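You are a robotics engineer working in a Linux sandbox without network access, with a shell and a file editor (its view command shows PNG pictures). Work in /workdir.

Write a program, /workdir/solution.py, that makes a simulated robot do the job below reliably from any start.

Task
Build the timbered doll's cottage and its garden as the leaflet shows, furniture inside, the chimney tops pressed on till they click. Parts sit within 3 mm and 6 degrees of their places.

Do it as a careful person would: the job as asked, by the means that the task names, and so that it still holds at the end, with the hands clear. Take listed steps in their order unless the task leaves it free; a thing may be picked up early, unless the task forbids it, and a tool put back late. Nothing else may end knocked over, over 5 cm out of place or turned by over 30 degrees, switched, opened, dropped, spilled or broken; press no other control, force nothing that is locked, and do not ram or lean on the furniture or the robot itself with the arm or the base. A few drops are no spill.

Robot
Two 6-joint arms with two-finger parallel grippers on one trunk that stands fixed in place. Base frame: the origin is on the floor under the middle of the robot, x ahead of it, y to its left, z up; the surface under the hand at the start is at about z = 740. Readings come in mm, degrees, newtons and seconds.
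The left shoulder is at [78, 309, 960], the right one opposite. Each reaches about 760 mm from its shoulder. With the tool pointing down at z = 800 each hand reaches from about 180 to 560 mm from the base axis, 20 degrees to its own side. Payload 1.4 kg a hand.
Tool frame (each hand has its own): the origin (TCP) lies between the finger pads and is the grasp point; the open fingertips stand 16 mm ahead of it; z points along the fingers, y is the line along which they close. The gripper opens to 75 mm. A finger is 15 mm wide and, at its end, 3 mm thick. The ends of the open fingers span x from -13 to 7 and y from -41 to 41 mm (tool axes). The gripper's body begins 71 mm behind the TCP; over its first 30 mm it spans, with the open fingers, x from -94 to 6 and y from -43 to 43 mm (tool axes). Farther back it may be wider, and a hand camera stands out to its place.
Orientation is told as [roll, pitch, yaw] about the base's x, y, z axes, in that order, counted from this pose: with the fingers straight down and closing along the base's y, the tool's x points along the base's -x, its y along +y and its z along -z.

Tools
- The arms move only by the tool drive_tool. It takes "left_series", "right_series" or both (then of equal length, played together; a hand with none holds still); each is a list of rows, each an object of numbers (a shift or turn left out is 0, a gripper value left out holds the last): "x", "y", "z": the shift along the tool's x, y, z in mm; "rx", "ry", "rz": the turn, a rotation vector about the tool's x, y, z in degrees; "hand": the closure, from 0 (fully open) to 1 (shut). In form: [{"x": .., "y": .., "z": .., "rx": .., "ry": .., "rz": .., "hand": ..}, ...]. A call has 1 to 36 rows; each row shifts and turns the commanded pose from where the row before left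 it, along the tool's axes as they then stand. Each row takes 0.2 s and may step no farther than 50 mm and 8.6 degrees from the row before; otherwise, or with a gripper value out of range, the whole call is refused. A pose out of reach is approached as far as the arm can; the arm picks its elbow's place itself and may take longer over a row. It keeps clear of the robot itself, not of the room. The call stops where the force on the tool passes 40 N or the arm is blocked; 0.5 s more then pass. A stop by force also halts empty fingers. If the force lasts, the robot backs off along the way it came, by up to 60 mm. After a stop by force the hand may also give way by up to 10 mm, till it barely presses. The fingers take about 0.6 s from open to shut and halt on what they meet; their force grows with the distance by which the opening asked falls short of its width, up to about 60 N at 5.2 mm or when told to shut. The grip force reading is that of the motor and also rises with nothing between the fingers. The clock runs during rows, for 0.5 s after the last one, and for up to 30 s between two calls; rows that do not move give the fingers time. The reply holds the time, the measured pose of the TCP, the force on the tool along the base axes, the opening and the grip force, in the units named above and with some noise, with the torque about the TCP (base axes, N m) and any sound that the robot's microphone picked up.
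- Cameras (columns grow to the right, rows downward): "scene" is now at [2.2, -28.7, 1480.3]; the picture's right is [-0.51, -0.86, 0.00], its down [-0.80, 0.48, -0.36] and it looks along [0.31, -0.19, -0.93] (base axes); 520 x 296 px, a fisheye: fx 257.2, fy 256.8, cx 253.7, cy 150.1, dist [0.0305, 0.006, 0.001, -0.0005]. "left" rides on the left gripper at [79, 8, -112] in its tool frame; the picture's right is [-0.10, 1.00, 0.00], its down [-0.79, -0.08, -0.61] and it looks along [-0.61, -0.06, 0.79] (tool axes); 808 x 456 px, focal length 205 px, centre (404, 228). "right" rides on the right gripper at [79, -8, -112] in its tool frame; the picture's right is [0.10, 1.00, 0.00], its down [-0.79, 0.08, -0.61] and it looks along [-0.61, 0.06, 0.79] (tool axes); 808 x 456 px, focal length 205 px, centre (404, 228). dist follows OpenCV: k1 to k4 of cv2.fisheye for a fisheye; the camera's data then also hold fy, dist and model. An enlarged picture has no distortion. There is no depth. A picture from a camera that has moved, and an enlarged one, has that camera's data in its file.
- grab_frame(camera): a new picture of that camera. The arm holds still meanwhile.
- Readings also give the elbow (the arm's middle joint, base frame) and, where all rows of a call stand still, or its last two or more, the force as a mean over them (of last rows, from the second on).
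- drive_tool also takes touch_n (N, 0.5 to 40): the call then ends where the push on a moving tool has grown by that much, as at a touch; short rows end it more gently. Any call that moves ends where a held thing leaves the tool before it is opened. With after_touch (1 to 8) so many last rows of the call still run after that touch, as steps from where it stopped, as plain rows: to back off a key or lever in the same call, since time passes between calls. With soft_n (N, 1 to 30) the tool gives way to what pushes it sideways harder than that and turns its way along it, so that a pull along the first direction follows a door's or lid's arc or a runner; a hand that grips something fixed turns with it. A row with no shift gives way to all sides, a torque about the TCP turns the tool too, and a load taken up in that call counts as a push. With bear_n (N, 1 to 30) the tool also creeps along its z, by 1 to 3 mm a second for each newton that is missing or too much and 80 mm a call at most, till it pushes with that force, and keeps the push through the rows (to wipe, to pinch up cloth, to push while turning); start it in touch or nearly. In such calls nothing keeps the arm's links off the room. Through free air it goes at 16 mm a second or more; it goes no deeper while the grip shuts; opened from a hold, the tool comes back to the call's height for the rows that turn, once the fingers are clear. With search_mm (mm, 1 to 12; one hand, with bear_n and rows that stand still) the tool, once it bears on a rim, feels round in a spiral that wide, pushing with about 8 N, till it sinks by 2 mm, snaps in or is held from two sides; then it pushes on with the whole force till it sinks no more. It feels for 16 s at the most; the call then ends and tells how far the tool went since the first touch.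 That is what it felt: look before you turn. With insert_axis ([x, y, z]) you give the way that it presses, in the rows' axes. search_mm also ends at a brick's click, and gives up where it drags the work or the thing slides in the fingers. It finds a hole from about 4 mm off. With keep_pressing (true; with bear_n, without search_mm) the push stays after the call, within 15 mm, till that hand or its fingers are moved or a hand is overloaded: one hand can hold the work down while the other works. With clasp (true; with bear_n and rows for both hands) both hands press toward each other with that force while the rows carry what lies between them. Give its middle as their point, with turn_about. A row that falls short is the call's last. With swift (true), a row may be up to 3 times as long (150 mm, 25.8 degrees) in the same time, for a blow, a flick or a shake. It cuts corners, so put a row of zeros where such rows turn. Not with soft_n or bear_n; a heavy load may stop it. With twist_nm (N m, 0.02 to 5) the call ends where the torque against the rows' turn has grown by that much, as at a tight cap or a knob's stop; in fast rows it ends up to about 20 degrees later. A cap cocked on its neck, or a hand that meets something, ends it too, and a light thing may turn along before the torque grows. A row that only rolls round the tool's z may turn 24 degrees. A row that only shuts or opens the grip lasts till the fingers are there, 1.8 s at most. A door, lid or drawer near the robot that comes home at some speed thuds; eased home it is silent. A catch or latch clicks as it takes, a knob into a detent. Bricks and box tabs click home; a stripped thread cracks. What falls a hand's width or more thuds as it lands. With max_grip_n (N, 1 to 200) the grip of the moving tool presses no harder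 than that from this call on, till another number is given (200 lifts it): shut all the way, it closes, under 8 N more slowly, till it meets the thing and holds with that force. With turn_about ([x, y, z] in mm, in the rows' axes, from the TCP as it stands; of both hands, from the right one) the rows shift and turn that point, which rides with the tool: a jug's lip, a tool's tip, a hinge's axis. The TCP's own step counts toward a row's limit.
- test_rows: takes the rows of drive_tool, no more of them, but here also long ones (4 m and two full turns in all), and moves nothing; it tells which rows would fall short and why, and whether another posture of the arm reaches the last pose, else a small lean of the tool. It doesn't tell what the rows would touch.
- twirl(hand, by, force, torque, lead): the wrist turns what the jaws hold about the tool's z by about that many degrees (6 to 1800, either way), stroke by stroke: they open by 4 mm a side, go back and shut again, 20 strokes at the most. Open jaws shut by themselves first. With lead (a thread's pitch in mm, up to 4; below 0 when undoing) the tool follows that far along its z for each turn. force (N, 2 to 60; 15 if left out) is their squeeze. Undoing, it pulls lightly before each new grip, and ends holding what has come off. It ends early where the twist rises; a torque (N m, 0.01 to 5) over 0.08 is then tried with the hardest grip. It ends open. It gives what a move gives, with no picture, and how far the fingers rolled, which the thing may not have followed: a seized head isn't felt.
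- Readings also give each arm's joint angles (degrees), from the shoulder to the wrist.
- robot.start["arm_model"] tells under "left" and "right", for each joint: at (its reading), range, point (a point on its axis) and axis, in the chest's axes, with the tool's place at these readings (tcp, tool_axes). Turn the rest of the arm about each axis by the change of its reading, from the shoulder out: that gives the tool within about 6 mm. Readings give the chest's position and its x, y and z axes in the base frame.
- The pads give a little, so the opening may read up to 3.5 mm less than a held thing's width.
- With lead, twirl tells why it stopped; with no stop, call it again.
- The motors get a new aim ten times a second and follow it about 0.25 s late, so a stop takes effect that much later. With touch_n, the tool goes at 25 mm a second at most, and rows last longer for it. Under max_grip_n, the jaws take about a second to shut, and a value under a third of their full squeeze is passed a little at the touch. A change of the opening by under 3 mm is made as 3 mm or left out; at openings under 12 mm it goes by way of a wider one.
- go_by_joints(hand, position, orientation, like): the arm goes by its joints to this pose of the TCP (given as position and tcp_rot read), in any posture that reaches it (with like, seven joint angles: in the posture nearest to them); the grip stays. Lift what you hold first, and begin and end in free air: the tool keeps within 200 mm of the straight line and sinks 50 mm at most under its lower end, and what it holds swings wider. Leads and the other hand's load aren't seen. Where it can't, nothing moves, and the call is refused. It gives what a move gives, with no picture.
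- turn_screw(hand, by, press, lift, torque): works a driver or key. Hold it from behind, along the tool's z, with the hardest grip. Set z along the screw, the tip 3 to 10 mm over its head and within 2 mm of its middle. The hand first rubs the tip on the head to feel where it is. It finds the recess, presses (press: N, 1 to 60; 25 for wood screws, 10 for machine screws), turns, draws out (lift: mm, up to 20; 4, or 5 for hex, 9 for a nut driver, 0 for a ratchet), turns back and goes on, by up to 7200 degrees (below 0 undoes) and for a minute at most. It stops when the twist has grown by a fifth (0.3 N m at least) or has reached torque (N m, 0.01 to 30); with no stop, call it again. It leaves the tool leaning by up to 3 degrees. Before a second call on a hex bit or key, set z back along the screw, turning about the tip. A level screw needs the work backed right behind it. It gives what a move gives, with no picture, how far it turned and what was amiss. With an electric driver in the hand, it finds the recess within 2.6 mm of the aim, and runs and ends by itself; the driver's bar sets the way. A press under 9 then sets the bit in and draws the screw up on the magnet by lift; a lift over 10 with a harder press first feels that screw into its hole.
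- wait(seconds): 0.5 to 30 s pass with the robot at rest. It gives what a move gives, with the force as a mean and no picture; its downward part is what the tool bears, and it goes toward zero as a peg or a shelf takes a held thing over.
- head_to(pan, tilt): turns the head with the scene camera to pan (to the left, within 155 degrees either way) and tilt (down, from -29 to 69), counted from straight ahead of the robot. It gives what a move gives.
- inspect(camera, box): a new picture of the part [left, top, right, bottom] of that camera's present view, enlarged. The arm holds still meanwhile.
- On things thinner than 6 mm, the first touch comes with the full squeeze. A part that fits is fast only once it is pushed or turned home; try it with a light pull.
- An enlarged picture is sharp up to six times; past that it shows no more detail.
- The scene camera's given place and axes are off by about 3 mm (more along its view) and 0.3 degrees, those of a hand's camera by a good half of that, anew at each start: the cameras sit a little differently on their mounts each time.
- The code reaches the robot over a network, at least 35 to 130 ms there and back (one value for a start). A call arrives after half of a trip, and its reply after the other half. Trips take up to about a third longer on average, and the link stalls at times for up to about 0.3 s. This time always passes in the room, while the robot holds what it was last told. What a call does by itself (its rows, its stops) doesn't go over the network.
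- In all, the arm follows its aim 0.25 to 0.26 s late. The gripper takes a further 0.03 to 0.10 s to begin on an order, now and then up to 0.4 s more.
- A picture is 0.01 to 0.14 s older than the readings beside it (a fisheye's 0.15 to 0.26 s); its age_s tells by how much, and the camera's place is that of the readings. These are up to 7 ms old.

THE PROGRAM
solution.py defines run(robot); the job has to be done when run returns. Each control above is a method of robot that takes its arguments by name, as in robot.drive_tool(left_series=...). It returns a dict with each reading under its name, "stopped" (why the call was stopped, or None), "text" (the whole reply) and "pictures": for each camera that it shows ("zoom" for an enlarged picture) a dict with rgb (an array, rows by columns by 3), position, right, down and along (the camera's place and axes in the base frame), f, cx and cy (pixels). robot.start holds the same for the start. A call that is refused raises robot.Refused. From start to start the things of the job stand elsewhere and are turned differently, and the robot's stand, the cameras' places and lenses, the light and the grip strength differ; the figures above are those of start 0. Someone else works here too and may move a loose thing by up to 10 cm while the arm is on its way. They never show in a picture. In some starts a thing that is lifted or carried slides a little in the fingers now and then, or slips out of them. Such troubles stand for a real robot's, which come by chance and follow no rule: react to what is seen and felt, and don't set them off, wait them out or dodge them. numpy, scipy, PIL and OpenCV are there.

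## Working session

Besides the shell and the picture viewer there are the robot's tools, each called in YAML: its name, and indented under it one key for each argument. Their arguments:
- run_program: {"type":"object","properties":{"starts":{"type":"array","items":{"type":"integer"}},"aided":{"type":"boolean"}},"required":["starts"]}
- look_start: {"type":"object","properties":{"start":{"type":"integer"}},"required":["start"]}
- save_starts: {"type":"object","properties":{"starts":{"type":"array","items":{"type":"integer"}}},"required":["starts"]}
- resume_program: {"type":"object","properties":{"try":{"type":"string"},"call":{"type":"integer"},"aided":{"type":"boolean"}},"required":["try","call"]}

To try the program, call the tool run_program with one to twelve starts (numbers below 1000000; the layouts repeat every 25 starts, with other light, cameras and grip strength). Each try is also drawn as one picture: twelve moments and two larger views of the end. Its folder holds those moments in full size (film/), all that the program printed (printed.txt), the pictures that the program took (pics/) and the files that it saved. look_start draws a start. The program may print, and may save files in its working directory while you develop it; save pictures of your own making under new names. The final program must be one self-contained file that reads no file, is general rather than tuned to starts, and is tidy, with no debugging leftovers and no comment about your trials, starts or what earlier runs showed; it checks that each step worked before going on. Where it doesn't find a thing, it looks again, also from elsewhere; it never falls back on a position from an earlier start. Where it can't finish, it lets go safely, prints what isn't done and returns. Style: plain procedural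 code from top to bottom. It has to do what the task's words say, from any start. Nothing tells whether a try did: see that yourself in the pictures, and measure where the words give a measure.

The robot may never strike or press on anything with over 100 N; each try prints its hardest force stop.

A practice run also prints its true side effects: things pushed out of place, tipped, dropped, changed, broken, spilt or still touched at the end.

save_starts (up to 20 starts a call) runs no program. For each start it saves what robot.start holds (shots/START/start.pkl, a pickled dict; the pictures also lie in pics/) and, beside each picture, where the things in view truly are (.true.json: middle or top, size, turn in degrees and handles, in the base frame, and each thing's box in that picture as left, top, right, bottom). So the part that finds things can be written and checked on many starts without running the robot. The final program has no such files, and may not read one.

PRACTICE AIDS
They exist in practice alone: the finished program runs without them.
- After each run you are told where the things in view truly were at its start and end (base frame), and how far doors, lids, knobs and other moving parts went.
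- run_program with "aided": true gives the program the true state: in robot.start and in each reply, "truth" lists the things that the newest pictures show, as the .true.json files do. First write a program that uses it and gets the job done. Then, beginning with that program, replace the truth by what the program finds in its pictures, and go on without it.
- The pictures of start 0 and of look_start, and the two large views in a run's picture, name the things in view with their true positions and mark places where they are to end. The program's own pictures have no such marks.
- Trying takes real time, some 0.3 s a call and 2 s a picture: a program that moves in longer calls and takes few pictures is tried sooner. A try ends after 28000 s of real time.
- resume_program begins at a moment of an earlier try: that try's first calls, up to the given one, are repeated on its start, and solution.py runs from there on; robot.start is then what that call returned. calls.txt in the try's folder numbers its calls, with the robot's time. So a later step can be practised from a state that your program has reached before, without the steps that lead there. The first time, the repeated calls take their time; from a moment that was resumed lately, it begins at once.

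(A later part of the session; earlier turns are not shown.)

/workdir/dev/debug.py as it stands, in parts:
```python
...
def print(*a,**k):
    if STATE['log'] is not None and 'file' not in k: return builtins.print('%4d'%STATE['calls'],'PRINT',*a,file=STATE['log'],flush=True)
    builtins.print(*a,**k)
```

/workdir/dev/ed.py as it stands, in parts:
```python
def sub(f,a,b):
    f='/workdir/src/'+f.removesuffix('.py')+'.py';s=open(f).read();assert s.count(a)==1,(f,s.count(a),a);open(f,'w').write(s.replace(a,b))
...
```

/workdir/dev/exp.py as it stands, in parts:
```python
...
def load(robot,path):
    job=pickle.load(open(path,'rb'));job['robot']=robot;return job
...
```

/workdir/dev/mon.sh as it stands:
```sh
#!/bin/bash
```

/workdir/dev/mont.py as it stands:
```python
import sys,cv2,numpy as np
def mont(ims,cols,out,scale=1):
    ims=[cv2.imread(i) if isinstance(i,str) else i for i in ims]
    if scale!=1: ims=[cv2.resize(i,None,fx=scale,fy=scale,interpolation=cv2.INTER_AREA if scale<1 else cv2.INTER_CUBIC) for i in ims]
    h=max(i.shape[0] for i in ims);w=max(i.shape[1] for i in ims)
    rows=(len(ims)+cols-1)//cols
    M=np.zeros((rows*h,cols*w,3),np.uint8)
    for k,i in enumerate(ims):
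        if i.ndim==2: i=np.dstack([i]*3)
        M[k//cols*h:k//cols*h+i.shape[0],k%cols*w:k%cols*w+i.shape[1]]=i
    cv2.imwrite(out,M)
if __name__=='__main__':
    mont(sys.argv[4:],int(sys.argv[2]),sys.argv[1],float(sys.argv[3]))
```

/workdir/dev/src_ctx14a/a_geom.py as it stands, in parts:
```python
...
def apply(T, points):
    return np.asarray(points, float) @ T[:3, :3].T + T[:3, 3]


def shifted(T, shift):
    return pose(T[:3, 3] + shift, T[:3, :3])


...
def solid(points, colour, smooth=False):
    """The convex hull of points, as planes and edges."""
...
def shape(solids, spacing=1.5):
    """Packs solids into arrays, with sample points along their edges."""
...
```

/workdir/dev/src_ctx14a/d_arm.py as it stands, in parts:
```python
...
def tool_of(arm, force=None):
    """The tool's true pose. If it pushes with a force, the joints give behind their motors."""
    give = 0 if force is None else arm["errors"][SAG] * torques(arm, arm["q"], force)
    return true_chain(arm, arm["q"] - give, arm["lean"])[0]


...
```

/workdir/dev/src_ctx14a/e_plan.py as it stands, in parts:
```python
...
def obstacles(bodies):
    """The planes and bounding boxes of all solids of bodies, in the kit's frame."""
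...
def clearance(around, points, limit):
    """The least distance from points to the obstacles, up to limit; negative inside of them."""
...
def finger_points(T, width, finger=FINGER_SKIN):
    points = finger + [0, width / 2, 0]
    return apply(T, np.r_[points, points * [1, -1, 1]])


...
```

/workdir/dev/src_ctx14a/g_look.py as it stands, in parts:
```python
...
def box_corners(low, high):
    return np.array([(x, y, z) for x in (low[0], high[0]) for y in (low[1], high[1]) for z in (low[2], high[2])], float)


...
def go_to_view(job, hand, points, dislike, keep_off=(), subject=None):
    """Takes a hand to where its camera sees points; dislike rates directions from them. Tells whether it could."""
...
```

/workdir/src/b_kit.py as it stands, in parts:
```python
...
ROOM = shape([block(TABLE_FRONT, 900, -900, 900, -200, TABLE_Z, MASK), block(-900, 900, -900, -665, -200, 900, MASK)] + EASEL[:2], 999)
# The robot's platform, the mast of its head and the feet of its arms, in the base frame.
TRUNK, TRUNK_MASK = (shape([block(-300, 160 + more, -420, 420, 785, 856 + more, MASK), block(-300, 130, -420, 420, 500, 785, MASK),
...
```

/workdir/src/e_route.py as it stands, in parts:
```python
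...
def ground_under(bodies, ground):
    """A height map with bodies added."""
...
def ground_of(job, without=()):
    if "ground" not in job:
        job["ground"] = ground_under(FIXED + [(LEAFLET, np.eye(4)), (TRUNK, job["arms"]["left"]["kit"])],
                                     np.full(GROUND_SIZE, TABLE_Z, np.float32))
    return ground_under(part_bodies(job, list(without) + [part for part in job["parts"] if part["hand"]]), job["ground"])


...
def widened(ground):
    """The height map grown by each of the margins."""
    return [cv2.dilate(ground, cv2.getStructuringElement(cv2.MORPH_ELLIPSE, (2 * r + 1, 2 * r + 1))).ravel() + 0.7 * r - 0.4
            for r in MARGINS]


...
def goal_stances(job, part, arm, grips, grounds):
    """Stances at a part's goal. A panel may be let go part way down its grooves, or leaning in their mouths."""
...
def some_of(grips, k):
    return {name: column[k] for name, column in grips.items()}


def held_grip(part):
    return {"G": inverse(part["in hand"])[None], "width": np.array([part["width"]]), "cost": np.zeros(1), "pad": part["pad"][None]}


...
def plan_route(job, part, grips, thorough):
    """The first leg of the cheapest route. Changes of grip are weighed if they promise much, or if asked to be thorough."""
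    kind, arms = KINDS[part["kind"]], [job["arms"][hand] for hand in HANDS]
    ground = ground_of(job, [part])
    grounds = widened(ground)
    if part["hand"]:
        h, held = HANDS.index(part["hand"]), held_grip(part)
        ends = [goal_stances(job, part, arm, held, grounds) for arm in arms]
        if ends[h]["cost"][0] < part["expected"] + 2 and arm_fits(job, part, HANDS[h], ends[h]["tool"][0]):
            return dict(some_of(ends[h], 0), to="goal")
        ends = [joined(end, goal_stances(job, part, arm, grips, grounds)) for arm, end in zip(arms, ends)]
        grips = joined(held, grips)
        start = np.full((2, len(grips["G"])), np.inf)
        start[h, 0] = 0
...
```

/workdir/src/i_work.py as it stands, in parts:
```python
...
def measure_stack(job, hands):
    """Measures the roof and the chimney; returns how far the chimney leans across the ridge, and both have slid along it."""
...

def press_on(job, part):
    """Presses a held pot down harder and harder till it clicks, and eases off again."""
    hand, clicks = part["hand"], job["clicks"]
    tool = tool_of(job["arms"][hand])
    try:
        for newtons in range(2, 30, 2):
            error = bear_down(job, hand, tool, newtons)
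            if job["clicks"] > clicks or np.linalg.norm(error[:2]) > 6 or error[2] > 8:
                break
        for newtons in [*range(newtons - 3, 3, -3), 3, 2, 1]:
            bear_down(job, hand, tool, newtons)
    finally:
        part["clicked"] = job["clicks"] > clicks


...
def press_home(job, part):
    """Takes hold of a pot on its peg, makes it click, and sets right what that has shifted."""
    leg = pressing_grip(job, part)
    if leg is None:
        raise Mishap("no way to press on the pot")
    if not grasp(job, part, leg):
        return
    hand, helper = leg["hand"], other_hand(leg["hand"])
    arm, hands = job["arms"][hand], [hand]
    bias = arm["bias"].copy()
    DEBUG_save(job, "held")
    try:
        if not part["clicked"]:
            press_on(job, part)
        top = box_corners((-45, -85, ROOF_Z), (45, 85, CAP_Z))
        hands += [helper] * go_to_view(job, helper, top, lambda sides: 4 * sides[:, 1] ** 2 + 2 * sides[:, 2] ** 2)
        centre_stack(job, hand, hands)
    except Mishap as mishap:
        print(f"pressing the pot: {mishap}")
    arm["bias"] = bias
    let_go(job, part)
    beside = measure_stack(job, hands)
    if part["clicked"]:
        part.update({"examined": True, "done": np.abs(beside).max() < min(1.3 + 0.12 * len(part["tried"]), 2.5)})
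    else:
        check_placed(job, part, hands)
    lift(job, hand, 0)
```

```bash
cd /workdir && awk '$1>=959 && $1<=1012' runs/057_start45/moves.txt | cut -c1-200 | grep -v LOOK; cat > dev/t.py <<'X'
from lib import *
import re
for f in sorted(glob.glob('/workdir/runs/05[27]_start*/job*.pkl')):
    job=pickle.load(open(f,'rb'))
    held=[p for p in job['parts'] if p['hand']]
    if not held or held[0]['kind'] not in('barrel','tree','fence'): continue
    part=held[0];arm=job['arms'][part['hand']]
    for p in job['parts']: p.setdefault('rounds',0)
    grounds=widened(ground_of(job,[part]))
    e=some_of(goal_stances(job,part,arm,held_grip(part),grounds),0)
    if not np.isfinite(e['cost']): continue
    around=obstacles([(KINDS[p['kind']]['shape'],p['T']) for p in job['parts'] if p['kind'] in('roof','chimney')])
    rooms=[clearance(around,np.r_[finger_points(shifted(e['tool'],u*Z),part['width']+ex),apply(shifted(e['tool'],u*Z),PALM_SKIN)],30) for u,ex in((0,0),(0,12),(10,0),(20,0),(30,0),(40,0))]
    print(f[14:],part['kind'],part['hand'],'tilt %.0f'%np.degrees(np.arccos(-e['tool'][2,2])),'cost %.1f'%e['cost'],np.round(rooms,1))
X
python3 dev/t.py
```

```text
959 1805.1 right 7 [-72.95 276.14  75.96] q [ 50.36  59.56  58.3   22.58  74.42 -15.79] dq [ 0.09 -1.48  0.08  0.46  0.11  0.2 ] lag [ 0.35  1.46 13.79] F [-1.9 -2.9 -1. ] w 19.6
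960 1813.9 right 54 [-56.64 -57.1  182.68] q [ 17.58  16.41  99.7   40.9   65.09 -53.12] dq [-12.28  15.12   7.03 -16.34 -14.4  -10.51] lag [  26.36  -47.48 -109.48] F [5.1 1.1 0. ] w 19.6
961 1818.1 right 54 [ -31.32 -107.8    71.49] q [  5.2   31.23 107.18  24.49  51.11 -63.7 ] dq [ 0.1   0.3  -0.46  0.07 -0.42  0.07] lag [1.48 1.96 0.39] F [-2.8 -1.5 -0.1] w 19.6
962 1820.0 right 7 [ -34.46 -107.16   49.95] q [  5.3   34.94 106.35  24.06  50.8  -63.3 ] dq [-0.    0.29  0.37  0.5  -0.11 -0.33] lag [-4.96 -0.34 -3.71] F [ 0.7 -1.   0.5] w 19.6
963 1829.8 left 36 [-123.99  -75.86   87.13] q [ 59.48  38.53 108.72 -15.29 116.9   97.22] dq [-0.14  0.83 -0.82 -0.54  0.36  0.51] lag [ 4.24 -2.58 -0.26] F [-2.3  2.3  0.6] w 20.7
970 1836.4 right 7 [ -38.53 -105.01   43.58] q [  5.25  35.51 107.75  22.36  49.54 -64.72] dq [-0.28  0.23  0.69  0.01 -0.03 -0.43] lag [-4.42 -2.45 -4.36] F [-0.2 -0.8  1.9] w 19.6
971 1838.4 right 7 [ -38.71 -105.65   43.28] q [  5.1   35.44 107.99  22.09  49.49 -64.8 ] dq [-0.34  0.23  0.66  0.03  0.04 -0.47] lag [-4.11 -3.06 -4.36] F [-0.8  0.5  1.4] w 19.6
972 1840.4 right 7 [ -39.2  -105.78   43.05] q [  5.1   35.28 108.37  21.69  49.51 -64.78] dq [-0.49  0.36  0.36  0.33  0.08 -0.55] lag [-3.29 -4.09 -4.25] F [0.3 0.1 1.2] w 19.6
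973 1842.4 right 7 [ -39.81 -106.33   42.47] q [  5.03  35.34 108.4   21.8   49.51 -64.88] dq [-0.56  0.38  0.17  0.36  0.12 -0.52] lag [-2.05 -4.64 -3.68] F [-0.3  0.5  0.7] w 19.6
974 1844.4 right 7 [ -40.15 -107.86   41.61] q [  4.84  35.62 107.99  22.49  49.52 -65.2 ] dq [-0.47  0.13  0.41 -0.27  0.16 -0.21] lag [-0.86 -3.91 -2.61] F [-1.1 -0.5  1.4] w 19.6
975 1846.5 right 8 [ -36.61 -107.9    44.05] q [  4.79  35.33 108.01  21.79  49.53 -65.09] dq [-0.4   0.27  0.46  0.08  0.18 -0.14] lag [-3.18 -3.68 -4.06] F [-0.2 -0.7  1.5] w 19.6
978 1850.5 right 7 [ -38.79 -108.14   42.56] q [  4.81  35.55 107.82  22.5   49.7  -64.91] dq [-0.35  0.19  0.45 -0.37  0.37 -0.21] lag [-1.05 -3.62 -3.39] F [-0.5  0.1  1.7] w 19.6
979 1852.4 right 7 [ -37.07 -108.21   42.9 ] q [  4.86  35.54 107.81  22.1   49.83 -64.9 ] dq [-0.34  0.16  0.47 -0.2   0.4  -0.16] lag [-1.73 -3.72 -3.38] F [-0.5 -0.8  1.4] w 19.6
984 1857.8 right 6 [ -33.75 -108.22   38.55] q [  4.99  36.23 108.02  20.4   49.99 -64.81] dq [-0.36  1.32  1.23  0.32  1.85 -0.2 ] lag [-11.95  -8.68 -16.23] F [-0.2 -0.3  5. ] w 19.6
987 1861.8 right 8 [ -35.88 -108.25   43.51] q [  4.98  36.05 106.44  23.75  49.9  -64.8 ] dq [-0.37  0.14  0.59 -0.07  0.59 -0.25] lag [-2.83 -4.59 -4.15] F [-0.8 -0.2  1.4] w 19.6
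988 1863.8 right 7 [ -35.25 -108.91   43.95] q [  5.03  35.81 106.77  23.29  50.2  -64.77] dq [-0.34  0.38  0.34  0.47  0.44 -0.33] lag [-4.01 -4.05 -4.81] F [ 0.8 -1.4  1.5] w 19.6
989 1865.8 right 7 [ -36.79 -109.69   42.51] q [  5.    36.12 106.4   24.1   50.33 -64.9 ] dq [-0.22  0.2   0.6   0.02  0.3  -0.27] lag [-3.83 -2.8  -4.22] F [ 0.1 -0.2  1.2] w 19.6
990 1867.7 right 7 [ -37.82 -109.6    42.4 ] q [  5.01  35.9  106.87  23.77  50.3  -64.91] dq [-0.13  0.37  0.23  0.24  0.23 -0.28] lag [-2.88 -1.92 -3.86] F [ 0.4 -0.6  0.8] w 19.6
991 1869.7 right 7 [ -37.97 -109.69   42.44] q [  5.08  35.95 106.72  24.    50.33 -64.98] dq [-0.11  0.4   0.2   0.09  0.13 -0.22] lag [-2.36 -1.42 -3.74] F [-0.6  0.   2.1] w 19.6
992 1871.7 right 7 [ -36.99 -108.42   43.21] q [  5.24  36.03 106.37  24.18  50.29 -64.91] dq [-0.16  0.36  0.46 -0.13  0.07 -0.27] lag [-2.97 -1.74 -4.33] F [-0.8 -0.4  1.5] w 19.6
995 1875.4 right 6 [ -33.03 -106.27   39.84] q [  5.13  36.66 106.75  22.    49.56 -64.97] dq [-0.17  1.68  0.99  0.94  1.84 -0.2 ] lag [-14.2   -7.49 -18.  ] F [-2.4 -0.9  5.9] w 19.6
998 1879.4 right 8 [ -35.92 -106.38   41.89] q [  5.21  36.45 106.27  23.67  49.5  -64.99] dq [-0.15  0.13  0.33  0.57  0.68 -0.26] lag [-3.85 -3.36 -3.5 ] F [ 1.5 -0.3  1.6] w 19.6
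999 1881.4 right 7 [ -36.21 -107.39   42.97] q [  5.18  36.13 106.45  23.77  49.88 -65.01] dq [-0.14  0.31  0.13  0.79  0.57 -0.22] lag [-4.08 -2.99 -3.9 ] F [0.4 0.  2. ] w 19.6
1000 1883.3 right 7 [ -38.67 -107.99   42.01] q [  5.28  36.18 106.37  24.49  50.21 -64.92] dq [-0.23  0.32  0.09  0.34  0.36 -0.29] lag [-1.93 -2.88 -3.21] F [-1.  -0.8  1.7] w 19.6
1001 1885.3 right 7 [ -37.09 -107.91   41.91] q [  5.27  36.32 106.19  24.28  50.21 -64.9 ] dq [-0.25  0.19  0.18  0.42  0.26 -0.35] lag [-2.44 -2.87 -2.65] F [ 0.3 -0.6  1.4] w 19.6
1004 1889.0 right 6 [ -36.94 -108.12   35.05] q [  5.15  37.21 106.62  22.91  50.29 -65.01] dq [-0.23  1.16  0.64  0.75  1.39 -0.43] lag [ -9.47  -6.4  -12.37] F [-2.1  0.1  5.3] w 19.6
1007 1891.4 right 1 [ -36.24 -107.46   35.37] q [  5.29  37.21 106.64  22.62  50.1  -64.72] dq [-0.13 -0.02  0.01  0.28  0.18 -0.28] lag [-0.42 -1.59 -0.38] F [-0.1 -1.5  1.2] w 19.6
1008 1892.4 right 1 [ -35.73 -107.5    35.5 ] q [  5.28  37.2  106.63  22.51  50.12 -64.69] dq [-0.13 -0.01  0.01  0.39  0.16 -0.31] lag [-0.93 -1.55 -0.49] F [-0.5 -0.7  1.1] w 27.7
1009 1894.3 right 7 [ -42.21 -127.18   62.77] q [  2.41  32.44 106.7   29.3   50.02 -68.39] dq [-0.56 -1.07 -0.48  1.45 -0.32 -0.64] lag [ 1.39 -3.18  8.59] F [-0.3  0.5 -0.9] w 27.7
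1012 1896.9 right 4 [ -34.16 -126.62   86.57] q [  2.41  28.88 106.79  29.21  50.   -68.32] dq [-0.56 -1.03 -0.55  1.54 -0.31 -0.71] lag [ 0.94 -3.31  8.61] F [ 0.5  0.2 -1. ] w 27.7
052_start26/job1146.pkl barrel right tilt 10 cost 1.3 [15.3 15.3 15.2 15.2 15.2 14.4]
052_start26/job1226.pkl tree left tilt 40 cost 0.6 [16.3 16.3 14.6 14.6 14.6 14.6]
052_start26/job1268.pkl fence left tilt 0 cost 0.0 [21.3 17.8 26.4 30.  30.  30. ]
052_start26/job1312.pkl fence left tilt 0 cost 0.0 [22.  17.9 26.6 30.  30.  30. ]
052_start29/job1009.pkl fence right tilt 0 cost 0.1 [22.7 18.5 27.2 30.  30.  30. ]
052_start29/job1038.pkl fence right tilt 0 cost 0.0 [22.6 18.5 27.1 30.  30.  30. ]
052_start29/job925.pkl barrel right tilt 40 cost 1.5 [ 4.2  2.5  6.8 10.  10.1 10.9]
052_start29/job974.pkl tree left tilt 60 cost 3.3 [17.1 17.1 15.7 15.7 15.8 15.8]
052_start31/job1165.pkl barrel right tilt 10 cost 3.0 [16.9 16.9 16.3 16.3 16.8 15.8]
052_start31/job1248.pkl tree left tilt 30 cost 0.3 [20.1 21.5 18.2 15.6 12.2  9.5]
052_start31/job1280.pkl fence left tilt 0 cost 0.0 [21.7 17.8 26.3 29.9 30.  30. ]
052_start31/job1327.pkl fence right tilt 0 cost 0.0 [21.8 17.8 26.3 29.9 30.  30. ]
052_start36/job1009.pkl fence right tilt 0 cost 0.0 [21.8 17.7 26.4 29.8 30.  30. ]
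052_start36/job890.pkl barrel right tilt 10 cost 0.4 [15.6 15.6 14.6 15.  16.  14.9]
052_start36/job932.pkl tree left tilt 30 cost 0.3 [22.9 24.3 20.8 17.3 14.1 12.2]
052_start36/job980.pkl fence right tilt 0 cost 0.0 [21.  17.2 25.7 29.3 30.  30. ]
052_start38/job1036.pkl tree left tilt 50 cost 0.9 [18.6 20.1 18.  16.6 12.   9.2]
052_start38/job1115.pkl fence left tilt 10 cost 0.0 [20.6 17.6 26.1 29.7 30.  30. ]
052_start38/job1144.pkl fence right tilt 0 cost 0.0 [21.1 17.8 26.4 30.  30.  30. ]
052_start38/job989.pkl barrel right tilt 10 cost 0.4 [15.6 15.6 15.5 15.5 15.4 14.3]
052_start39/job1000.pkl tree right tilt 50 cost 1.4 [10.   6.3  8.2  6.6  6.7  7.9]
052_start39/job1087.pkl fence right tilt 0 cost 0.0 [21.8 17.6 26.4 30.  30.  30. ]
052_start39/job1124.pkl fence right tilt 0 cost 0.0 [22.3 18.1 26.9 30.  30.  30. ]
052_start39/job960.pkl barrel right tilt 20 cost 0.6 [10.9 10.9 10.9 16.1 18.3 15.3]
052_start41/job1153.pkl barrel right tilt 10 cost 1.2 [16.1 16.1 15.9 16.1 16.1 15. ]
052_start41/job1212.pkl tree right tilt 70 cost 7.7 [ 4.8 -0.6  4.8  4.8  4.8  4.9]
052_start41/job1255.pkl fence left tilt 0 cost 0.0 [22.5 18.2 27.5 30.  30.  30. ]
052_start41/job1297.pkl fence left tilt 0 cost 1.4 [21.3 17.3 26.1 29.6 30.  30. ]
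052_start41/job1399.pkl fence left tilt 2 cost 1.2 [21.2 20.1 28.3 30.  30.  30. ]
052_start41/job1438.pkl fence right tilt 0 cost 0.0 [22.4 17.8 27.  30.  30.  30. ]
052_start43/job1012.pkl barrel right tilt 10 cost 0.4 [16.1 16.1 15.5 15.7 15.9 14.8]
052_start43/job1067.pkl tree left tilt 60 cost 3.3 [13.8 13.8 11.7 11.8 11.8 11.7]
052_start43/job1133.pkl fence right tilt 0 cost 0.0 [22.6 18.1 27.1 30.  30.  30. ]
052_start43/job1165.pkl fence right tilt 0 cost 0.0 [23.  18.7 27.7 30.  30.  30. ]
052_start44/job1030.pkl tree left tilt 40 cost 0.6 [19.  19.  17.9 18.  18.  18. ]
052_start44/job1064.pkl fence left tilt 10 cost 0.0 [19.6 16.4 25.4 29.  30.  30. ]
052_start44/job1119.pkl fence right tilt 0 cost 0.0 [21.2 16.9 25.6 29.2 30.  30. ]
052_start44/job991.pkl barrel right tilt 10 cost 0.4 [15.4 15.4 14.4 15.1 16.4 15.3]
057_start28/job1032.pkl tree left tilt 40 cost 0.6 [18.6 18.6 17.5 17.5 17.2 17.2]
057_start28/job1076.pkl fence left tilt 0 cost 0.0 [22.1 18.2 26.7 30.  30.  30. ]
057_start28/job1111.pkl fence left tilt 0 cost 0.0 [22.7 18.7 27.2 30.  30.  30. ]
057_start28/job944.pkl barrel right tilt 10 cost 1.3 [16.  16.  15.7 15.6 15.5 14.4]
057_start45/job1031.pkl tree left tilt 50 cost 0.9 [17.8 19.3 17.2 15.  10.1  8.7]
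057_start45/job1080.pkl fence right tilt 0 cost 0.0 [22.4 18.  26.8 30.  30.  30. ]
057_start45/job1111.pkl fence right tilt 0 cost 0.0 [22.3 18.  26.7 30.  30.  30. ]
057_start45/job959.pkl barrel right tilt 40 cost 2.4 [2.3 0.6 3.1 7.  8.  8.3]
057_start46/job1056.pkl tree right tilt 70 cost 5.6 [ 5.2 -0.2  5.2  5.3  5.3  5.3]
057_start46/job1121.pkl tree left tilt 20 cost 1.6 [17.4 17.4 14.9 15.  15.  15. ]
057_start46/job1157.pkl fence left tilt 10 cost 0.1 [21.5 18.4 26.5 30.  30.  30. ]
057_start46/job1188.pkl fence right tilt 0 cost 0.0 [22.9 18.6 27.5 30.  30.  30. ]
057_start46/job987.pkl barrel right tilt 10 cost 0.4 [15.2 15.2 15.2 15.2 15.1 14.1]
057_start47/job1054.pkl fence right tilt 0 cost 0.0 [20.9 17.4 26.1 29.8 30.  30. ]
057_start47/job1080.pkl fence right tilt 0 cost 0.0 [22.3 18.3 26.8 30.  30.  30. ]
057_start47/job957.pkl barrel right tilt 10 cost 0.4 [16.  16.  15.9 15.9 15.9 14.9]
057_start47/job995.pkl tree right tilt 60 cost 6.2 [4.9 0.2 4.4 4.2 3.9 3.9]
057_start48/job1048.pkl fence right tilt 10 cost 0.0 [21.5 18.3 27.2 30.  30.  30. ]
057_start48/job924.pkl barrel right tilt 10 cost 1.5 [17.2 17.2 16.5 16.6 17.1 16. ]
057_start48/job965.pkl tree left tilt 60 cost 1.4 [13.  13.  12.6 12.6 12.7 12.8]
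057_start48/job999.pkl fence left tilt 0 cost 0.0 [22.5 18.7 27.2 30.  30.  30. ]
057_start49/job1099.pkl barrel right tilt 10 cost 1.2 [15.9 15.9 15.8 15.8 15.8 15.3]
057_start49/job1142.pkl tree left tilt 50 cost 0.9 [20.5 22.1 20.4 15.8 11.9 12. ]
057_start49/job1238.pkl fence left tilt 0 cost 0.0 [22.1 18.1 26.9 30.  30.  30. ]
057_start49/job1261.pkl fence left tilt 0 cost 0.0 [20.  16.7 25.5 29.  30.  30. ]
057_start49/job1286.pkl fence left tilt 0 cost 0.0 [19.8 16.7 25.8 29.2 30.  30. ]
057_start49/job1322.pkl fence right tilt 10 cost 1.2 [21.2 18.1 26.2 30.  30.  30. ]
057_start49/job1353.pkl fence right tilt 0 cost 0.0 [21.4 17.4 26.  29.7 30.  30. ]
057_start50/job1686.pkl barrel right tilt 30 cost 1.4 [17.2 17.2 24.4 20.5 15.9 11.3]
057_start50/job1784.pkl tree left tilt 40 cost 1.3 [10.7  9.5 11.1 11.7 12.6 13.2]
057_start50/job1822.pkl fence right tilt 20 cost 0.5 [17.7 16.9 24.8 30.  30.  30. ]
057_start50/job1863.pkl fence right tilt 0 cost 0.2 [22.  18.3 27.  30.  30.  30. ]
057_start57/job1031.pkl tree right tilt 60 cost 3.5 [8.3 4.5 7.2 5.1 4.9 5.4]
057_start57/job1081.pkl fence right tilt 20 cost 0.2 [17.6 16.8 24.7 29.9 30.  30. ]
057_start57/job1111.pkl fence right tilt 0 cost 0.0 [22.5 18.5 27.2 30.  30.  30. ]
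057_start57/job965.pkl barrel right tilt 30 cost 1.5 [11.9 11.9 21.  24.5 19.5 14.5]
057_start60/job1032.pkl tree right tilt 60 cost 2.9 [8.3 4.6 7.2 4.9 4.9 5.8]
057_start60/job1070.pkl fence right tilt 10 cost 0.0 [20.5 17.1 26.2 29.8 30.  30. ]
057_start60/job1101.pkl fence right tilt 0 cost 0.0 [22.5 18.3 27.1 30.  30.  30. ]
057_start60/job990.pkl barrel right tilt 10 cost 1.2 [16.4 16.4 16.  16.1 16.1 15. ]
057_start65/job1130.pkl barrel right tilt 10 cost 1.2 [16.8 16.8 16.  16.  17.4 16.3]
057_start65/job1175.pkl barrel right tilt 30 cost 2.4 [12.7 12.7 21.2 26.2 21.2 16.2]
057_start65/job1244.pkl tree left tilt 30 cost 0.5 [18.3 18.3 14.3 14.3 14.3 14.3]
057_start65/job1282.pkl fence left tilt 10 cost 0.0 [21.3 18.2 26.5 30.  30.  30. ]
057_start65/job1328.pkl fence right tilt 0 cost 0.0 [21.8 18.  26.5 30.  30.  30. ]
```

```bash
cd /workdir && cp -r src dev/src_ctx15a && cat > dev/t.py <<'X'
import sys;sys.path.insert(0,'/workdir/dev')
from ed import *
sub('b_kit','''# The robot's platform, the mast''','''# The roof slides at a touch, so hands at work in the garden give it more room.
EAVES = shape([solid([(s * x, y, ROOF_Z + z) for s in (-1, 1) for y in (-88, 88) for x, z in ((62, 0), (62, 6), (8, 72))], MASK)], 999)
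# The robot's platform, the mast''')
sub('e_route','''    ground = ground_of(job, [part])
    grounds = widened(ground)
    if part["hand"]:''','''    ground = ground_under([(EAVES, np.eye(4))] * (STAGES.get(part["kind"], 0) > STAGES["pot"]), ground_of(job, [part]))
    grounds = widened(ground)
    if part["hand"]:''')
sub('i_work','''def press_on(job, part):''','''def face_stack(job, hand):
    """Brings a hand's camera to see the roof and the chimney from across the ridge; tells whether it could."""
    return go_to_view(job, hand, box_corners((-45, -85, ROOF_Z), (45, 85, CAP_Z)), lambda sides: 4 * sides[:, 1] ** 2 + 2 * sides[:, 2] ** 2)


def press_on(job, part):''')
sub('i_work','''        top = box_corners((-45, -85, ROOF_Z), (45, 85, CAP_Z))
        hands += [helper] * go_to_view(job, helper, top, lambda sides: 4 * sides[:, 1] ** 2 + 2 * sides[:, 2] ** 2)
''','''        hands += [helper] * face_stack(job, helper)
''')
open('/workdir/src/i_work.py','a').write('''

def review_stack(job):
    """Checks that the work in the garden has not shifted the roof; if it has, a pot is to be taken hold of again."""
    hand = next((hand for hand in sorted(HANDS, key=lambda hand: tool_of(job["arms"][hand])[0, 3]) if face_stack(job, hand)), None)
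    if hand and abs(measure_stack(job, [hand])[1]) > 1.8:
        max((part for part in job["parts"] if part["clicked"]), key=lambda part: -part["rounds"])["done"] = False
''')
X
python3 dev/t.py; cat src/h_find.py
```

```text
# ---------------------------------------------------------------------------
# Finding parts: trying many poses against what the known things leave unexplained
# ---------------------------------------------------------------------------

ASPECTS = unit(np.c_[np.cos(2.39996 * np.arange(200)), np.sin(2.39996 * np.arange(200)),
                     np.tan(np.arcsin(np.linspace(-0.995, 0.995, 200)))])
TABLE_TOP = shape([block(TABLE_FRONT + 3, 500, -600, 600, -30, TABLE_Z, TABLE)], 999)
BACKDROP = shape([block(-3000, 3000, -3000, 3000, -60, -40, MASK)] + EASEL[:2], 999)


def tone(colours):
    """Brightness and two measures of hue."""
    colours = np.maximum(colours, 0)
    light = colours.mean(-1)
    red, green, blue = np.moveaxis(colours, -1, 0) / (light + 12)
    return np.stack([np.log(light + 12), red - blue, 2 * green - red - blue], -1).astype(np.float32)


def mismatch(seen, expected):
    """How badly tones agree; shade is forgiven more than hue."""
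    d = seen - expected
    return np.log1p((d[..., 0] / np.where(d[..., 0] < 0, 0.5, 0.25)) ** 2 + (d[..., 1] / 0.11) ** 2 + (d[..., 2] / 0.11) ** 2)


def weigh(view, bodies, scale):
    """Adds to a view its tones, how badly bodies explain them, and the depth of those, at scale pixels a cell."""
    pixels = np.mgrid[:view["size"][1]:scale, :view["size"][0]:scale][::-1].transpose(1, 2, 0).astype(float)
    bodies = bodies + view["masks"] + [(TABLE_TOP, np.eye(4)), (BACKDROP, np.eye(4))]
    depth, colour, normal = cast(bodies, view["T"][:3, 3], rays(view, pixels.reshape(-1, 2)))
    depth = np.where((colour[:, 0] > 0) & np.isfinite(depth), depth, 0).reshape(pixels.shape[:2]).astype(np.float32)
    seen, expected = tone(sample(view, pixels) / view["gain"]), tone(lit(colour, normal[:, 2:])).reshape(pixels.shape[:2] + (3,))
    miss = np.min([mismatch(seen, np.roll(expected, (a, b), (0, 1))) for a in (-1, 0, 1) for b in (-1, 0, 1)], 0)
    depth[cv2.erode(depth, np.ones((5, 5))) == 0] = 0
    depth[[0, -1]] = depth[:, [0, -1]] = 0
    return dict(view, scale=scale, evidence=np.dstack([seen, np.minimum(miss, 2.5), depth]),
                level=(normal[:, 2].reshape(depth.shape) > 0.5) & (depth > 0))


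def aspects_of(kind):
    """For each of the directions: points of a kind that show from there, their colours and normals, and its area."""
    if "aspects" not in kind:
        found, dice = [], np.random.default_rng(0)
        for direction in ASPECTS:
            across = unit(np.cross(direction, (0.01, 0.02, 1)))
            frame = np.array([across, np.cross(direction, across), direction])
            corners = kind["shape"]["points"] @ frame.T
            low, span = corners.min(0), np.ptp(corners, axis=0)
            spots = (low + span * np.c_[(np.mgrid[:20, :20].reshape(2, -1).T + dice.random((400, 2))) / 20, np.full(400, 0.5)]) @ frame
            origin = kind["middle"] + 3000 * direction
            depth, colour, normal = cast([(kind["shape"], np.eye(4))], origin, spots - origin)
            hits = np.flatnonzero(np.isfinite(depth))
            k = hits[np.linspace(0, len(hits) - 1, 110).astype(int)]
            found.append((origin + (spots - origin)[k] * depth[k, None], colour[k], normal[k],
                          span[0] * span[1] * len(hits) / 400))
        kind["aspects"] = [np.array(column, np.float32) for column in zip(*found)]
    return kind["aspects"]


def rests_of(kind, firmness=0.1):
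    """The ways in which a kind of part lies on a flat top without tipping, as poses with its middle over the origin."""
    planes, rests, marks = ConvexHull(kind["shape"]["points"]).equations, [], []
    heights = -(planes[:, :3] @ kind["middle"] + planes[:, 3])
    for normal, height in sorted(zip(planes[:, :3], heights), key=lambda face: face[1]):
        slant = planes[:, :3] @ normal
        margin = ((heights - height * slant) / np.sqrt(1.00001 - slant ** 2))[slant < 0.9999].min()
        rolls = not kind["turns"] and abs(normal[2]) < 0.5
        if margin > (0.1 if rolls else firmness) * height and all(mark @ normal < 0.98 for mark in marks):
            marks += [turn(Z, angle) @ normal for angle in kind["turns"] or range(0, 360, 10)]
            R = turn(np.cross(normal, -Z) + 1e-6 * X, angle_between(normal, -Z))
            rests.append(pose(height * Z - R @ kind["middle"], R))
    return np.array(rests)


def dropped(kind, poses, ground):
    """The poses moved up or down till they touch the ground."""
    points = spread_out(poses, kind["skin"][::1 + len(kind["skin"]) // 250])
    poses[:, 2, 3] += (ground.ravel()[cells_of(points)] - points[..., 2]).max(1)
    return poses


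def support_for(kind, poses, views):
    """For each pose, how much better the views are explained with the part there, and over what area it shows."""
    points, colours, normals, areas = aspects_of(kind)
    R, middles = poses[:, :3, :3].astype(np.float32), poses[:, :3, :3] @ kind["middle"] + poses[:, :3, 3]
    total, shown = np.zeros(len(poses)), np.zeros(len(poses))
    for view in views:
        aspect = (np.einsum("ijk,ij->ik", R, view["T"][:3, 3] - middles) @ ASPECTS.T).argmax(1)
        M = (inverse(view["T"]) @ poses).astype(np.float32)
        local = points[aspect] @ M[:, :3, :3].transpose(0, 2, 1) + M[:, None, :3, 3]
        rows, columns = view["evidence"].shape[:2]
        u, v = (np.clip((view["centre"][k] + view["f"] * local[..., k] / np.maximum(local[..., 2], 1)) / view["scale"] + 0.5,
                        0, last).astype(int) for k, last in enumerate((columns - 1, rows - 1)))
        seen = view["evidence"].reshape(-1, 5)[v * columns + u]
        expected = tone(lit(colours[aspect], normals[aspect] @ R[:, 2, :, None]))
        visible = (local[..., 2] < seen[..., 4] + 4) & (local[..., 2] > 20)
        total += ((seen[..., 3] - np.minimum(mismatch(seen[..., :3], expected), 2.5)) * visible).mean(1) * areas[aspect]
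        shown += visible.mean(1) * areas[aspect]
    return total, shown


def exact_support(kind, T, view):
    """Like support_for, for one pose in one view and from all of its cells."""
    corners = project(view, apply(T, kind["shape"]["points"]))[0] / view["scale"]
    (u0, v0), (u1, v1) = np.clip([corners.min(0), corners.max(0) + 1], 0, view["evidence"].shape[1::-1]).astype(int)
    pixels = np.mgrid[v0:v1, u0:u1][::-1].reshape(2, -1).T * float(view["scale"])
    depth, colour, normal = cast([(kind["shape"], T)], view["T"][:3, 3], rays(view, pixels))
    seen = view["evidence"][v0:v1, u0:u1].reshape(-1, 5)
    slant = np.linalg.norm(rays(view, pixels), axis=1)
    area = np.where(depth < seen[:, 4] + 4, depth * view["scale"] / view["f"], 0) ** 2 / slant
    return (seen[:, 3] - np.minimum(mismatch(seen[:, :3], tone(lit(colour, normal[:, 2:]))), 2.5)) @ area, area.sum()


def jostled(kind, poses, twists):
    """Poses shifted, and turned about the part's middle."""
    middles = poses[:, :3, :3] @ kind["middle"] + poses[:, :3, 3]
    moved = poses.copy()
    moved[:, :3, :3] = Rotation.from_rotvec(twists[:, 3:]).as_matrix() @ poses[:, :3, :3]
    moved[:, :3, 3] = middles + twists[:, :3] - moved[:, :3, :3] @ kind["middle"]
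    return moved


def climb(poses, rate, vary):
    """Improves poses by trial, giving up the worse ones as it goes. Returns the best few and their rating."""
    ratings = rate(poses)
    for count, step in ((150, 1), (100, 1), (70, 0.8), (50, 0.6), (36, 0.5), (26, 0.4), (20, 0.3), (16, 0.2), (12, 0.15), (12, 0.1)):
        best = np.argsort(-ratings)[:count]
        poses, ratings, tries = poses[best], ratings[best], 600 // count
        varied = vary(np.repeat(poses, tries, 0), step)
        rated = rate(varied).reshape(-1, tries)
        better = np.flatnonzero(rated.max(1) > ratings)
        poses[better], ratings[better] = varied[better * tries + rated.argmax(1)[better]], rated.max(1)[better]
    best = np.argsort(-ratings)
    return poses[best], ratings[best]


def guesses_in(kind, view, cells, dice):
    """Poses of a lying or standing part that put some spot of it where cells of a weighed view have that spot's colour."""
    points, colours, _, _ = aspects_of(kind)
    rests, count = np.r_[rests_of(kind), np.eye(4)[None]], 8000
    evidence = view["evidence"].reshape(-1, 5)
    cell = dice.choice(np.flatnonzero(cells), count)
    rest, spot = dice.integers(len(rests), size=count), dice.integers(points.shape[1], size=count)
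    aspect = (rests[:, 2, :3] @ ASPECTS.T).argmax(1)[rest]
    best = np.argsort(mismatch(evidence[cell, :3], tone(lit(colours[aspect, spot], 1))) - evidence[cell, 3] + dice.random(count))[:2000]
    poses = jostled(kind, rests[rest[best]], np.outer(dice.uniform(0, 2 * np.pi, len(best)), np.eye(6)[5]))
    anchors = np.einsum("ijk,ik->ij", poses[:, :3, :3], points[aspect, spot][best]) + poses[:, :3, 3]
    sight = rays(view, np.c_[np.divmod(cell[best], view["evidence"].shape[1])][:, ::-1] * view["scale"])
    origin = view["T"][:3, 3]
    poses[:, :3, 3] += origin + sight * (anchors[:, 2:] - origin[2]) / np.minimum(sight[:, 2:], -0.01) - anchors
    return poses


def guesses_around(kind, rest, middle, dice):
    """Poses of a part that lies in one way with its middle near a point."""
    twists = np.c_[dice.normal(middle, 1 + kind["size"] / 8, (700, 3)), np.zeros((700, 2)), dice.uniform(0, 2 * np.pi, 700)]
    return jostled(kind, np.tile(rest, (700, 1, 1)), twists)


def settle(name, guesses, views, ground, dice):
    """Improves guesses at how a kind of part rests on the ground. Returns the unlike ones as rating, name and pose."""
    kind = KINDS[name]
    level = np.concatenate([variants(kind, rest)[:, 2, :3] for rest in [*rests_of(kind), np.eye(4)]])

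    def rate(trials):
        total, _ = support_for(kind, trials, views)
        tilt = 1 - (trials[:, 2, :3] @ level.T).max(1)
        return total - np.abs(total) * np.minimum(0.5 * tilt, 0.2)

    def vary(trials, step):
        twists = dice.normal(0, step, (len(trials), 6)) * np.r_[[1.5 + kind["size"] / 12] * 3, 0.15, 0.15, 0.3]
        twists[:, 3:5] *= dice.random((len(trials), 1)) < 0.35
        return dropped(kind, jostled(kind, trials, twists), ground)

    poses, ratings = climb(dropped(kind, guesses, ground), rate, vary)
    return [(ratings[k], name, T) for k, T in enumerate(poses)
            if all(gap(T, same)[1] > 15 for better in poses[:k] for alike in look_alikes(kind, better) for same in variants(kind, alike))]


def oddities(view):
    """The unexplained patches of a weighed view, largest first: their areas, cells and points in space."""
    depth = view["evidence"][..., 4]
    odd = np.uint8((view["evidence"][..., 3] > 1.1) & view["level"])
    count, labels = cv2.connectedComponents(cv2.morphologyEx(odd, cv2.MORPH_OPEN, np.ones((3, 3))))
    patches = []
    for label in range(1, count):
        cells = labels == label
        area = ((depth[cells] * view["scale"] / view["f"]) ** 2).sum()
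        if area > 70:
            points = view["T"][:3, 3] + rays(view, np.argwhere(cells)[:, ::-1] * view["scale"]) * depth[cells][:, None]
            patches.append({"area": area, "cells": cells, "points": points})
    return sorted(patches, key=lambda patch: -patch["area"])


def fit_part(kind, views, bodies, T, cov, reaches=(8, 5, 3, 2), search=0):
    return fit(views, bodies + [(kind["shape"], T)], [len(bodies)], T, cov, reaches=reaches, search=search)


def fit_near(kind, views, bodies, T, cov=spread(2.5, 2)):
    """Like fit_part, for a part that may be farther from T than its edges are from each other."""
    tables, root, dice = [], np.linalg.cholesky(cov), np.random.default_rng(0)
    for view in views:
        edges = visible_edges(view, bodies + [(kind["shape"], T)], [len(bodies)], 4.0, 200)
        if len(edges["at"]) > 5:
            points = apply(T, edges["at"])
            g = edge_gradient(view, points, edges["normal"])
            J = np.c_[g, np.cross(points - apply(T, kind["middle"]), g)] @ root
            reach = int(np.clip(2.5 * np.linalg.norm(J, axis=1).mean(), 8, 70))
            quality = edge_response(view, edges, project(view, points)[0], reach)[1].astype(np.float32)
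            tables.append((J, reach, cv2.GaussianBlur(quality, (21, 1), 1 + reach / 25)))

    def rate(trials):
        agreed = [quality[np.arange(len(J)), np.clip(trials @ J.T + reach + 0.5, 0, 2 * reach).astype(int)].sum(1) / np.sqrt(len(J))
                  for J, reach, quality in tables]
        return sum(agreed) - 0.03 * (trials ** 2).sum(1)

    guesses = climb(dice.normal(0, 1, (3000, 6)), rate, lambda trials, step: trials + dice.normal(0, step / 4, trials.shape))[0]
    fits = [fit_part(kind, views, bodies, T, cov, (14, 8, 5, 3, 2)),
            fit_part(kind, views, bodies, jostled(kind, T[None], guesses[:1] @ root.T)[0], cov, (5, 3, 2))]
    return fits[int(fits[1][2] > fits[0][2] + 0.02)]


def fit_lying(kind, views, bodies, T, ground):
    """Fits a part that rests on the ground; if it is nearly flat, it is taken to be flat."""
    T, _, found = fit_part(kind, views, bodies, T, spread((3, 3, 1.5), (4, 4, 6)), (14, 8, 5, 3))
    ups = np.concatenate([variants(kind, rest)[:, 2, :3] for rest in [*rests_of(kind), np.eye(4)]])
    up = ups[(ups @ T[2, :3]).argmax()]
    if not kind["turns"]:
        up = np.r_[unit(T[2, :2]) * np.hypot(*up[:2]), up[2]]
    slant = angle_between(T[:3, :3] @ up, Z)
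    flat = dropped(kind, turned(T, turn(np.cross(T[:3, :3] @ up, Z), slant), apply(T, kind["middle"]))[None], ground)[0]
    if slant < 6 and gap(flat, T)[0] < 5:
        flat, _, flat_found = fit_part(kind, views, bodies, flat, spread((3, 3, 0.15), (0.3, 0.3, 4)))
        if flat_found > found - 0.05:
            return flat, flat_found
    return T, found


def look_alikes(kind, T):
    """T, and T turned end for end where that changes a kind but little."""
    if len(kind["turns"]) == 2:
        return [T]
    return [T, turned(T, turn(T[:3, 2] if kind["turns"] else T[:3, 0], 180), apply(T, kind["centre"]))]


def merit(kind, T, views, found):
    """How well a fit explains weighed views; 0 if it is not to be believed."""
    total, shown = np.sum([exact_support(kind, T, view) for view in views], 0)
    whole = np.mean([area_from(kind, T, view) for view in views])
    DEBUG("       %.0f q %.2f shown %.2f found %.2f" % (total, total / (shown + 1), shown / whole, found), T[:3, 3], T[2, :3], "%.0f" % yaw_of(T))
    return total * (0.5 + found) * (found > 0.4 and total > 0.5 * shown and shown > 0.5 * whole)


def best_fit(trials, views, bodies, ground):
    """Fits the best of some rated poses and their look-alikes; returns the merit, name and pose of the winner."""
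    trials, results = sorted(trials, key=lambda trial: -trial[0]), [(0, None, None)]
    for rating, name, guess in trials[:2 + len(views)]:
        for T in look_alikes(KINDS[name], guess) if rating > 0.8 * trials[0][0] else ():
            T, found = fit_lying(KINDS[name], views, bodies, T, ground)
            results.append((merit(KINDS[name], T, views, found) * (1 + 0.15 / len(views) ** 2 * (T[2, 2] > 0.85)), name, T))
    return max(results, key=lambda result: result[0])


def identify(job, view, patch, names, bodies):
    """Which of the kinds named explains a patch of a weighed view best, and how it lies; None for both if none does well."""
    view, ground, trials = dict(view, evidence=view["evidence"].copy()), ground_of(job), []
    elsewhere = cv2.dilate(np.uint8(patch["cells"]), np.ones((15, 15))) == 0
    view["evidence"][elsewhere & view["level"], 3] *= 0.4
    for name in names:
        areas = aspects_of(KINDS[name])[3]
        if np.median(areas) / 6 < patch["area"] < areas.max() * 4:
            trials += settle(name, guesses_in(KINDS[name], view, patch["cells"], job["dice"]), [view], ground, job["dice"])
    return best_fit(trials, [view], bodies, ground)[1:]


def missing_parts(job):
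    return [part for part in job["parts"] if part["T"] is None and not part["hand"]]


def take_stock(job, hand, region, but=None):
    """Brings what is known of the loose parts in a region, but for one, up to date from where a hand's camera stands."""
    overview, passed = look(job, hand, region), []
    if overview["found"] < 0.45:
        return
    scale = int(np.clip(overview["f"] / np.linalg.norm(overview["T"][:3, 3] - region.mean(0)) * 1.6, 2, 4))
    lying = [part for part in job["parts"] if part["T"] is not None and not part["hand"] and not part["done"]]
    view = weigh(overview, scenery(job, lying), scale)
    for part in lying:
        if part is not but and within(region, part["T"][:3, 3]) and is_gone(job, part, view):
            DEBUG("   gone", part["kind"], part["T"][:3, 3])
            DEBUG_view(overview, scenery(job, [part]), part, "gone")
            part["T"] = None
    for name, x, y, _, _ in HOLDERS:
        part, T = next((part for part in missing_parts(job) if part["kind"] == name), None), flat_pose(x, y)
        if part and within(region, T[:3, 3]) and all(gap(T, there)[0] > 10 for _, there in part_bodies(job)):
            showing = edges_found(KINDS[name], overview, scenery(job), T) > 0.55
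            part["T"] = T if showing and (not part["tried"] or exact_support(KINDS[name], T, view)[0] > 0) else None
    view = None
    while missing_parts(job):
        view = view or weigh(overview, scenery(job), scale)
        patches = [patch for patch in oddities(view) if within(region, patch["points"].mean(0))
                   and all(np.linalg.norm(patch["points"].mean(0) - spot) > 8 for spot in passed)]
        if not patches:
            return
        points = patches[0]["points"]
        passed.append(points.mean(0))
        DEBUG("   patch %.0f" % patches[0]["area"], passed[-1])
        margin = 10 + 0.25 * np.ptp(points, axis=0).max()
        bodies = scenery(job)
        close = hand_picture(job, hand, box_corners(points.min(0) - [margin, margin, 0], points.max(0) + [margin, margin, 0]))
        close["T"] = overview["T"]
        exposure = np.median(sample(close, project(close, points)[0]) / (sample(overview, project(overview, points)[0]) + 1e-3))
        close = weigh(dict(close, gain=overview["gain"] * exposure), bodies, 4)
        patch = min(oddities(close), key=lambda patch: np.linalg.norm(patch["points"] - passed[-1], axis=1).min(), default=None)
        name, T = identify(job, close, patch, sorted({part["kind"] for part in missing_parts(job)}), bodies) if patch else (None, None)
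        if name:
            part = min((part for part in missing_parts(job) if part["kind"] == name),
                       key=lambda part: np.linalg.norm(part["seen at"] - T[:3, 3]))
            part.update({"T": T, "seen at": T[:3, 3], "examined": False, "doubted": False})
            DEBUG("   found", part["kind"], part["T"][:3, 3], part["T"][2, :3], "%.0f" % yaw_of(part["T"]))
            DEBUG_view(close, bodies, part, "found")
            view = None


def within(corners, point):
    return (point[:2] > corners.min(0)[:2]).all() and (point[:2] < corners.max(0)[:2]).all()


def corners_of(kind, T, margin=4.0):
    return apply(T, box_corners(kind["shape"]["low"].min(0) - margin, kind["shape"]["high"].max(0) + margin))


def spots_on(kind, T):
    """Some points on a part that are not near its lowest."""
    points = apply(T, kind["skin"])
    points = points[points[:, 2] > points[:, 2].min() + 2]
    return points[np.linspace(0, len(points) - 1, 24).astype(int)]


def area_from(kind, T, view):
    return aspects_of(kind)[3][(ASPECTS @ apply(inverse(T), view["T"][:3, 3])).argmax()]


def edges_found(kind, view, bodies, T):
    return fit_part(kind, [view], bodies, T, spread(1, 1), (3, 2))[2]


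def is_there(kind, T, views, bodies, found):
    """Whether a fit is to be believed: most of its edges were found, or a fair share of them and its colours."""
    return found > 0.6 or found > 0.3 and sum(exact_support(kind, T, weigh(view, bodies, 6))[0] for view in views) > 0


def is_gone(job, part, view):
    """Whether a view that was weighed without a part is better explained so, and lacks the part's edges."""
    kind, T = KINDS[part["kind"]], part["T"]
    total, shown = exact_support(kind, T, view)
    pixels = shown * (view["f"] / project(view, T[:3, 3])[1]) ** 2
    return (shown > 0.6 * area_from(kind, T, view) and pixels > 200 and total < -0.3 * shown
            and edges_found(kind, view, scenery(job, [part]), T) < 0.3)


def pose_from(job, part, views):
    """How a part lies near where it was thought to, judged from several views; None if it is not there."""
    kind, bodies, ground, dice = KINDS[part["kind"]], scenery(job, [part]), ground_of(job, [part]), job["dice"]
    views, middle = [weigh(view, bodies, 4) for view in views], apply(part["T"], kind["middle"])
    trials = [trial for rest in [*rests_of(kind), np.eye(4)]
              for trial in settle(part["kind"], guesses_around(kind, rest, middle, dice), views, ground, dice)[:1]]
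    rating, _, T = best_fit(trials, views, bodies, ground)
    same, _, found = fit_near(kind, views, bodies, part["T"])
    return same if merit(kind, same, views, found) > 1.05 * rating else T


def examine(job, part):
    """Finds a loose part anew from two sides, as one view can mislead."""
    kind, T, sides, views = KINDS[part["kind"]], part["T"], np.zeros((0, 3)), []
    hand = nearer_hand(job, T[1, 3])

    def dislike(directions):
        return 12 * (directions[:, 2] - 0.7) ** 2 + 7 * ((directions @ sides.T) ** 2).sum(1)

    park(job, other_hand(hand))
    for _ in range(2):
        if go_to_view(job, hand, spots_on(kind, T), dislike, subject=part):
            views.append(look(job, hand, corners_of(kind, T, 14)))
            sides = np.r_[sides, [unit((views[-1]["T"] - T)[:3, 3] * [1, 1, 0])]]
    part.update({"T": pose_from(job, part, views) if views else T, "examined": True, "seen at": T[:3, 3]})
    DEBUG("   examined", part["kind"], len(views), "lost" if part["T"] is None else gap(T, nearest_variant(kind, part["T"], T)))
    DEBUG_view(views, scenery(job, [part]), dict(part, T=T if part["T"] is None else part["T"]), "examined")
    if part["T"] is None:
        take_stock(job, hand, corners_of(kind, T, 120))


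def nearer_hand(job, y):
    return "left" if y + job["kit"][1, 3] > -20 else "right"


def survey(job, wanted, near):
    """Looks over the table, beginning near a place, till the wanted parts are found; tells whether they were."""
    for direction, back in (((0, 0, 1), 80), ((-0.5, 0.5, 1), 135), ((-0.5, -0.5, 1), 135), ((0.3, 0, 1), 135)):
        for y in sorted((390, 200, 0, -200, -390), key=lambda y: abs(y - near[1])):
            if all(part["T"] is not None for part in wanted):
                return True
            hand = nearer_hand(job, y)
            park(job, other_hand(hand))
            if go_to_view(job, hand, box_corners((-200, y - 80, 0), (-20, y + 80, 1)), from_direction(direction), UNSEEN):
                take_stock(job, hand, box_corners((-300, y - 130, 0), (back, y + 130, 1)))
    return all(part["T"] is not None for part in wanted)
```

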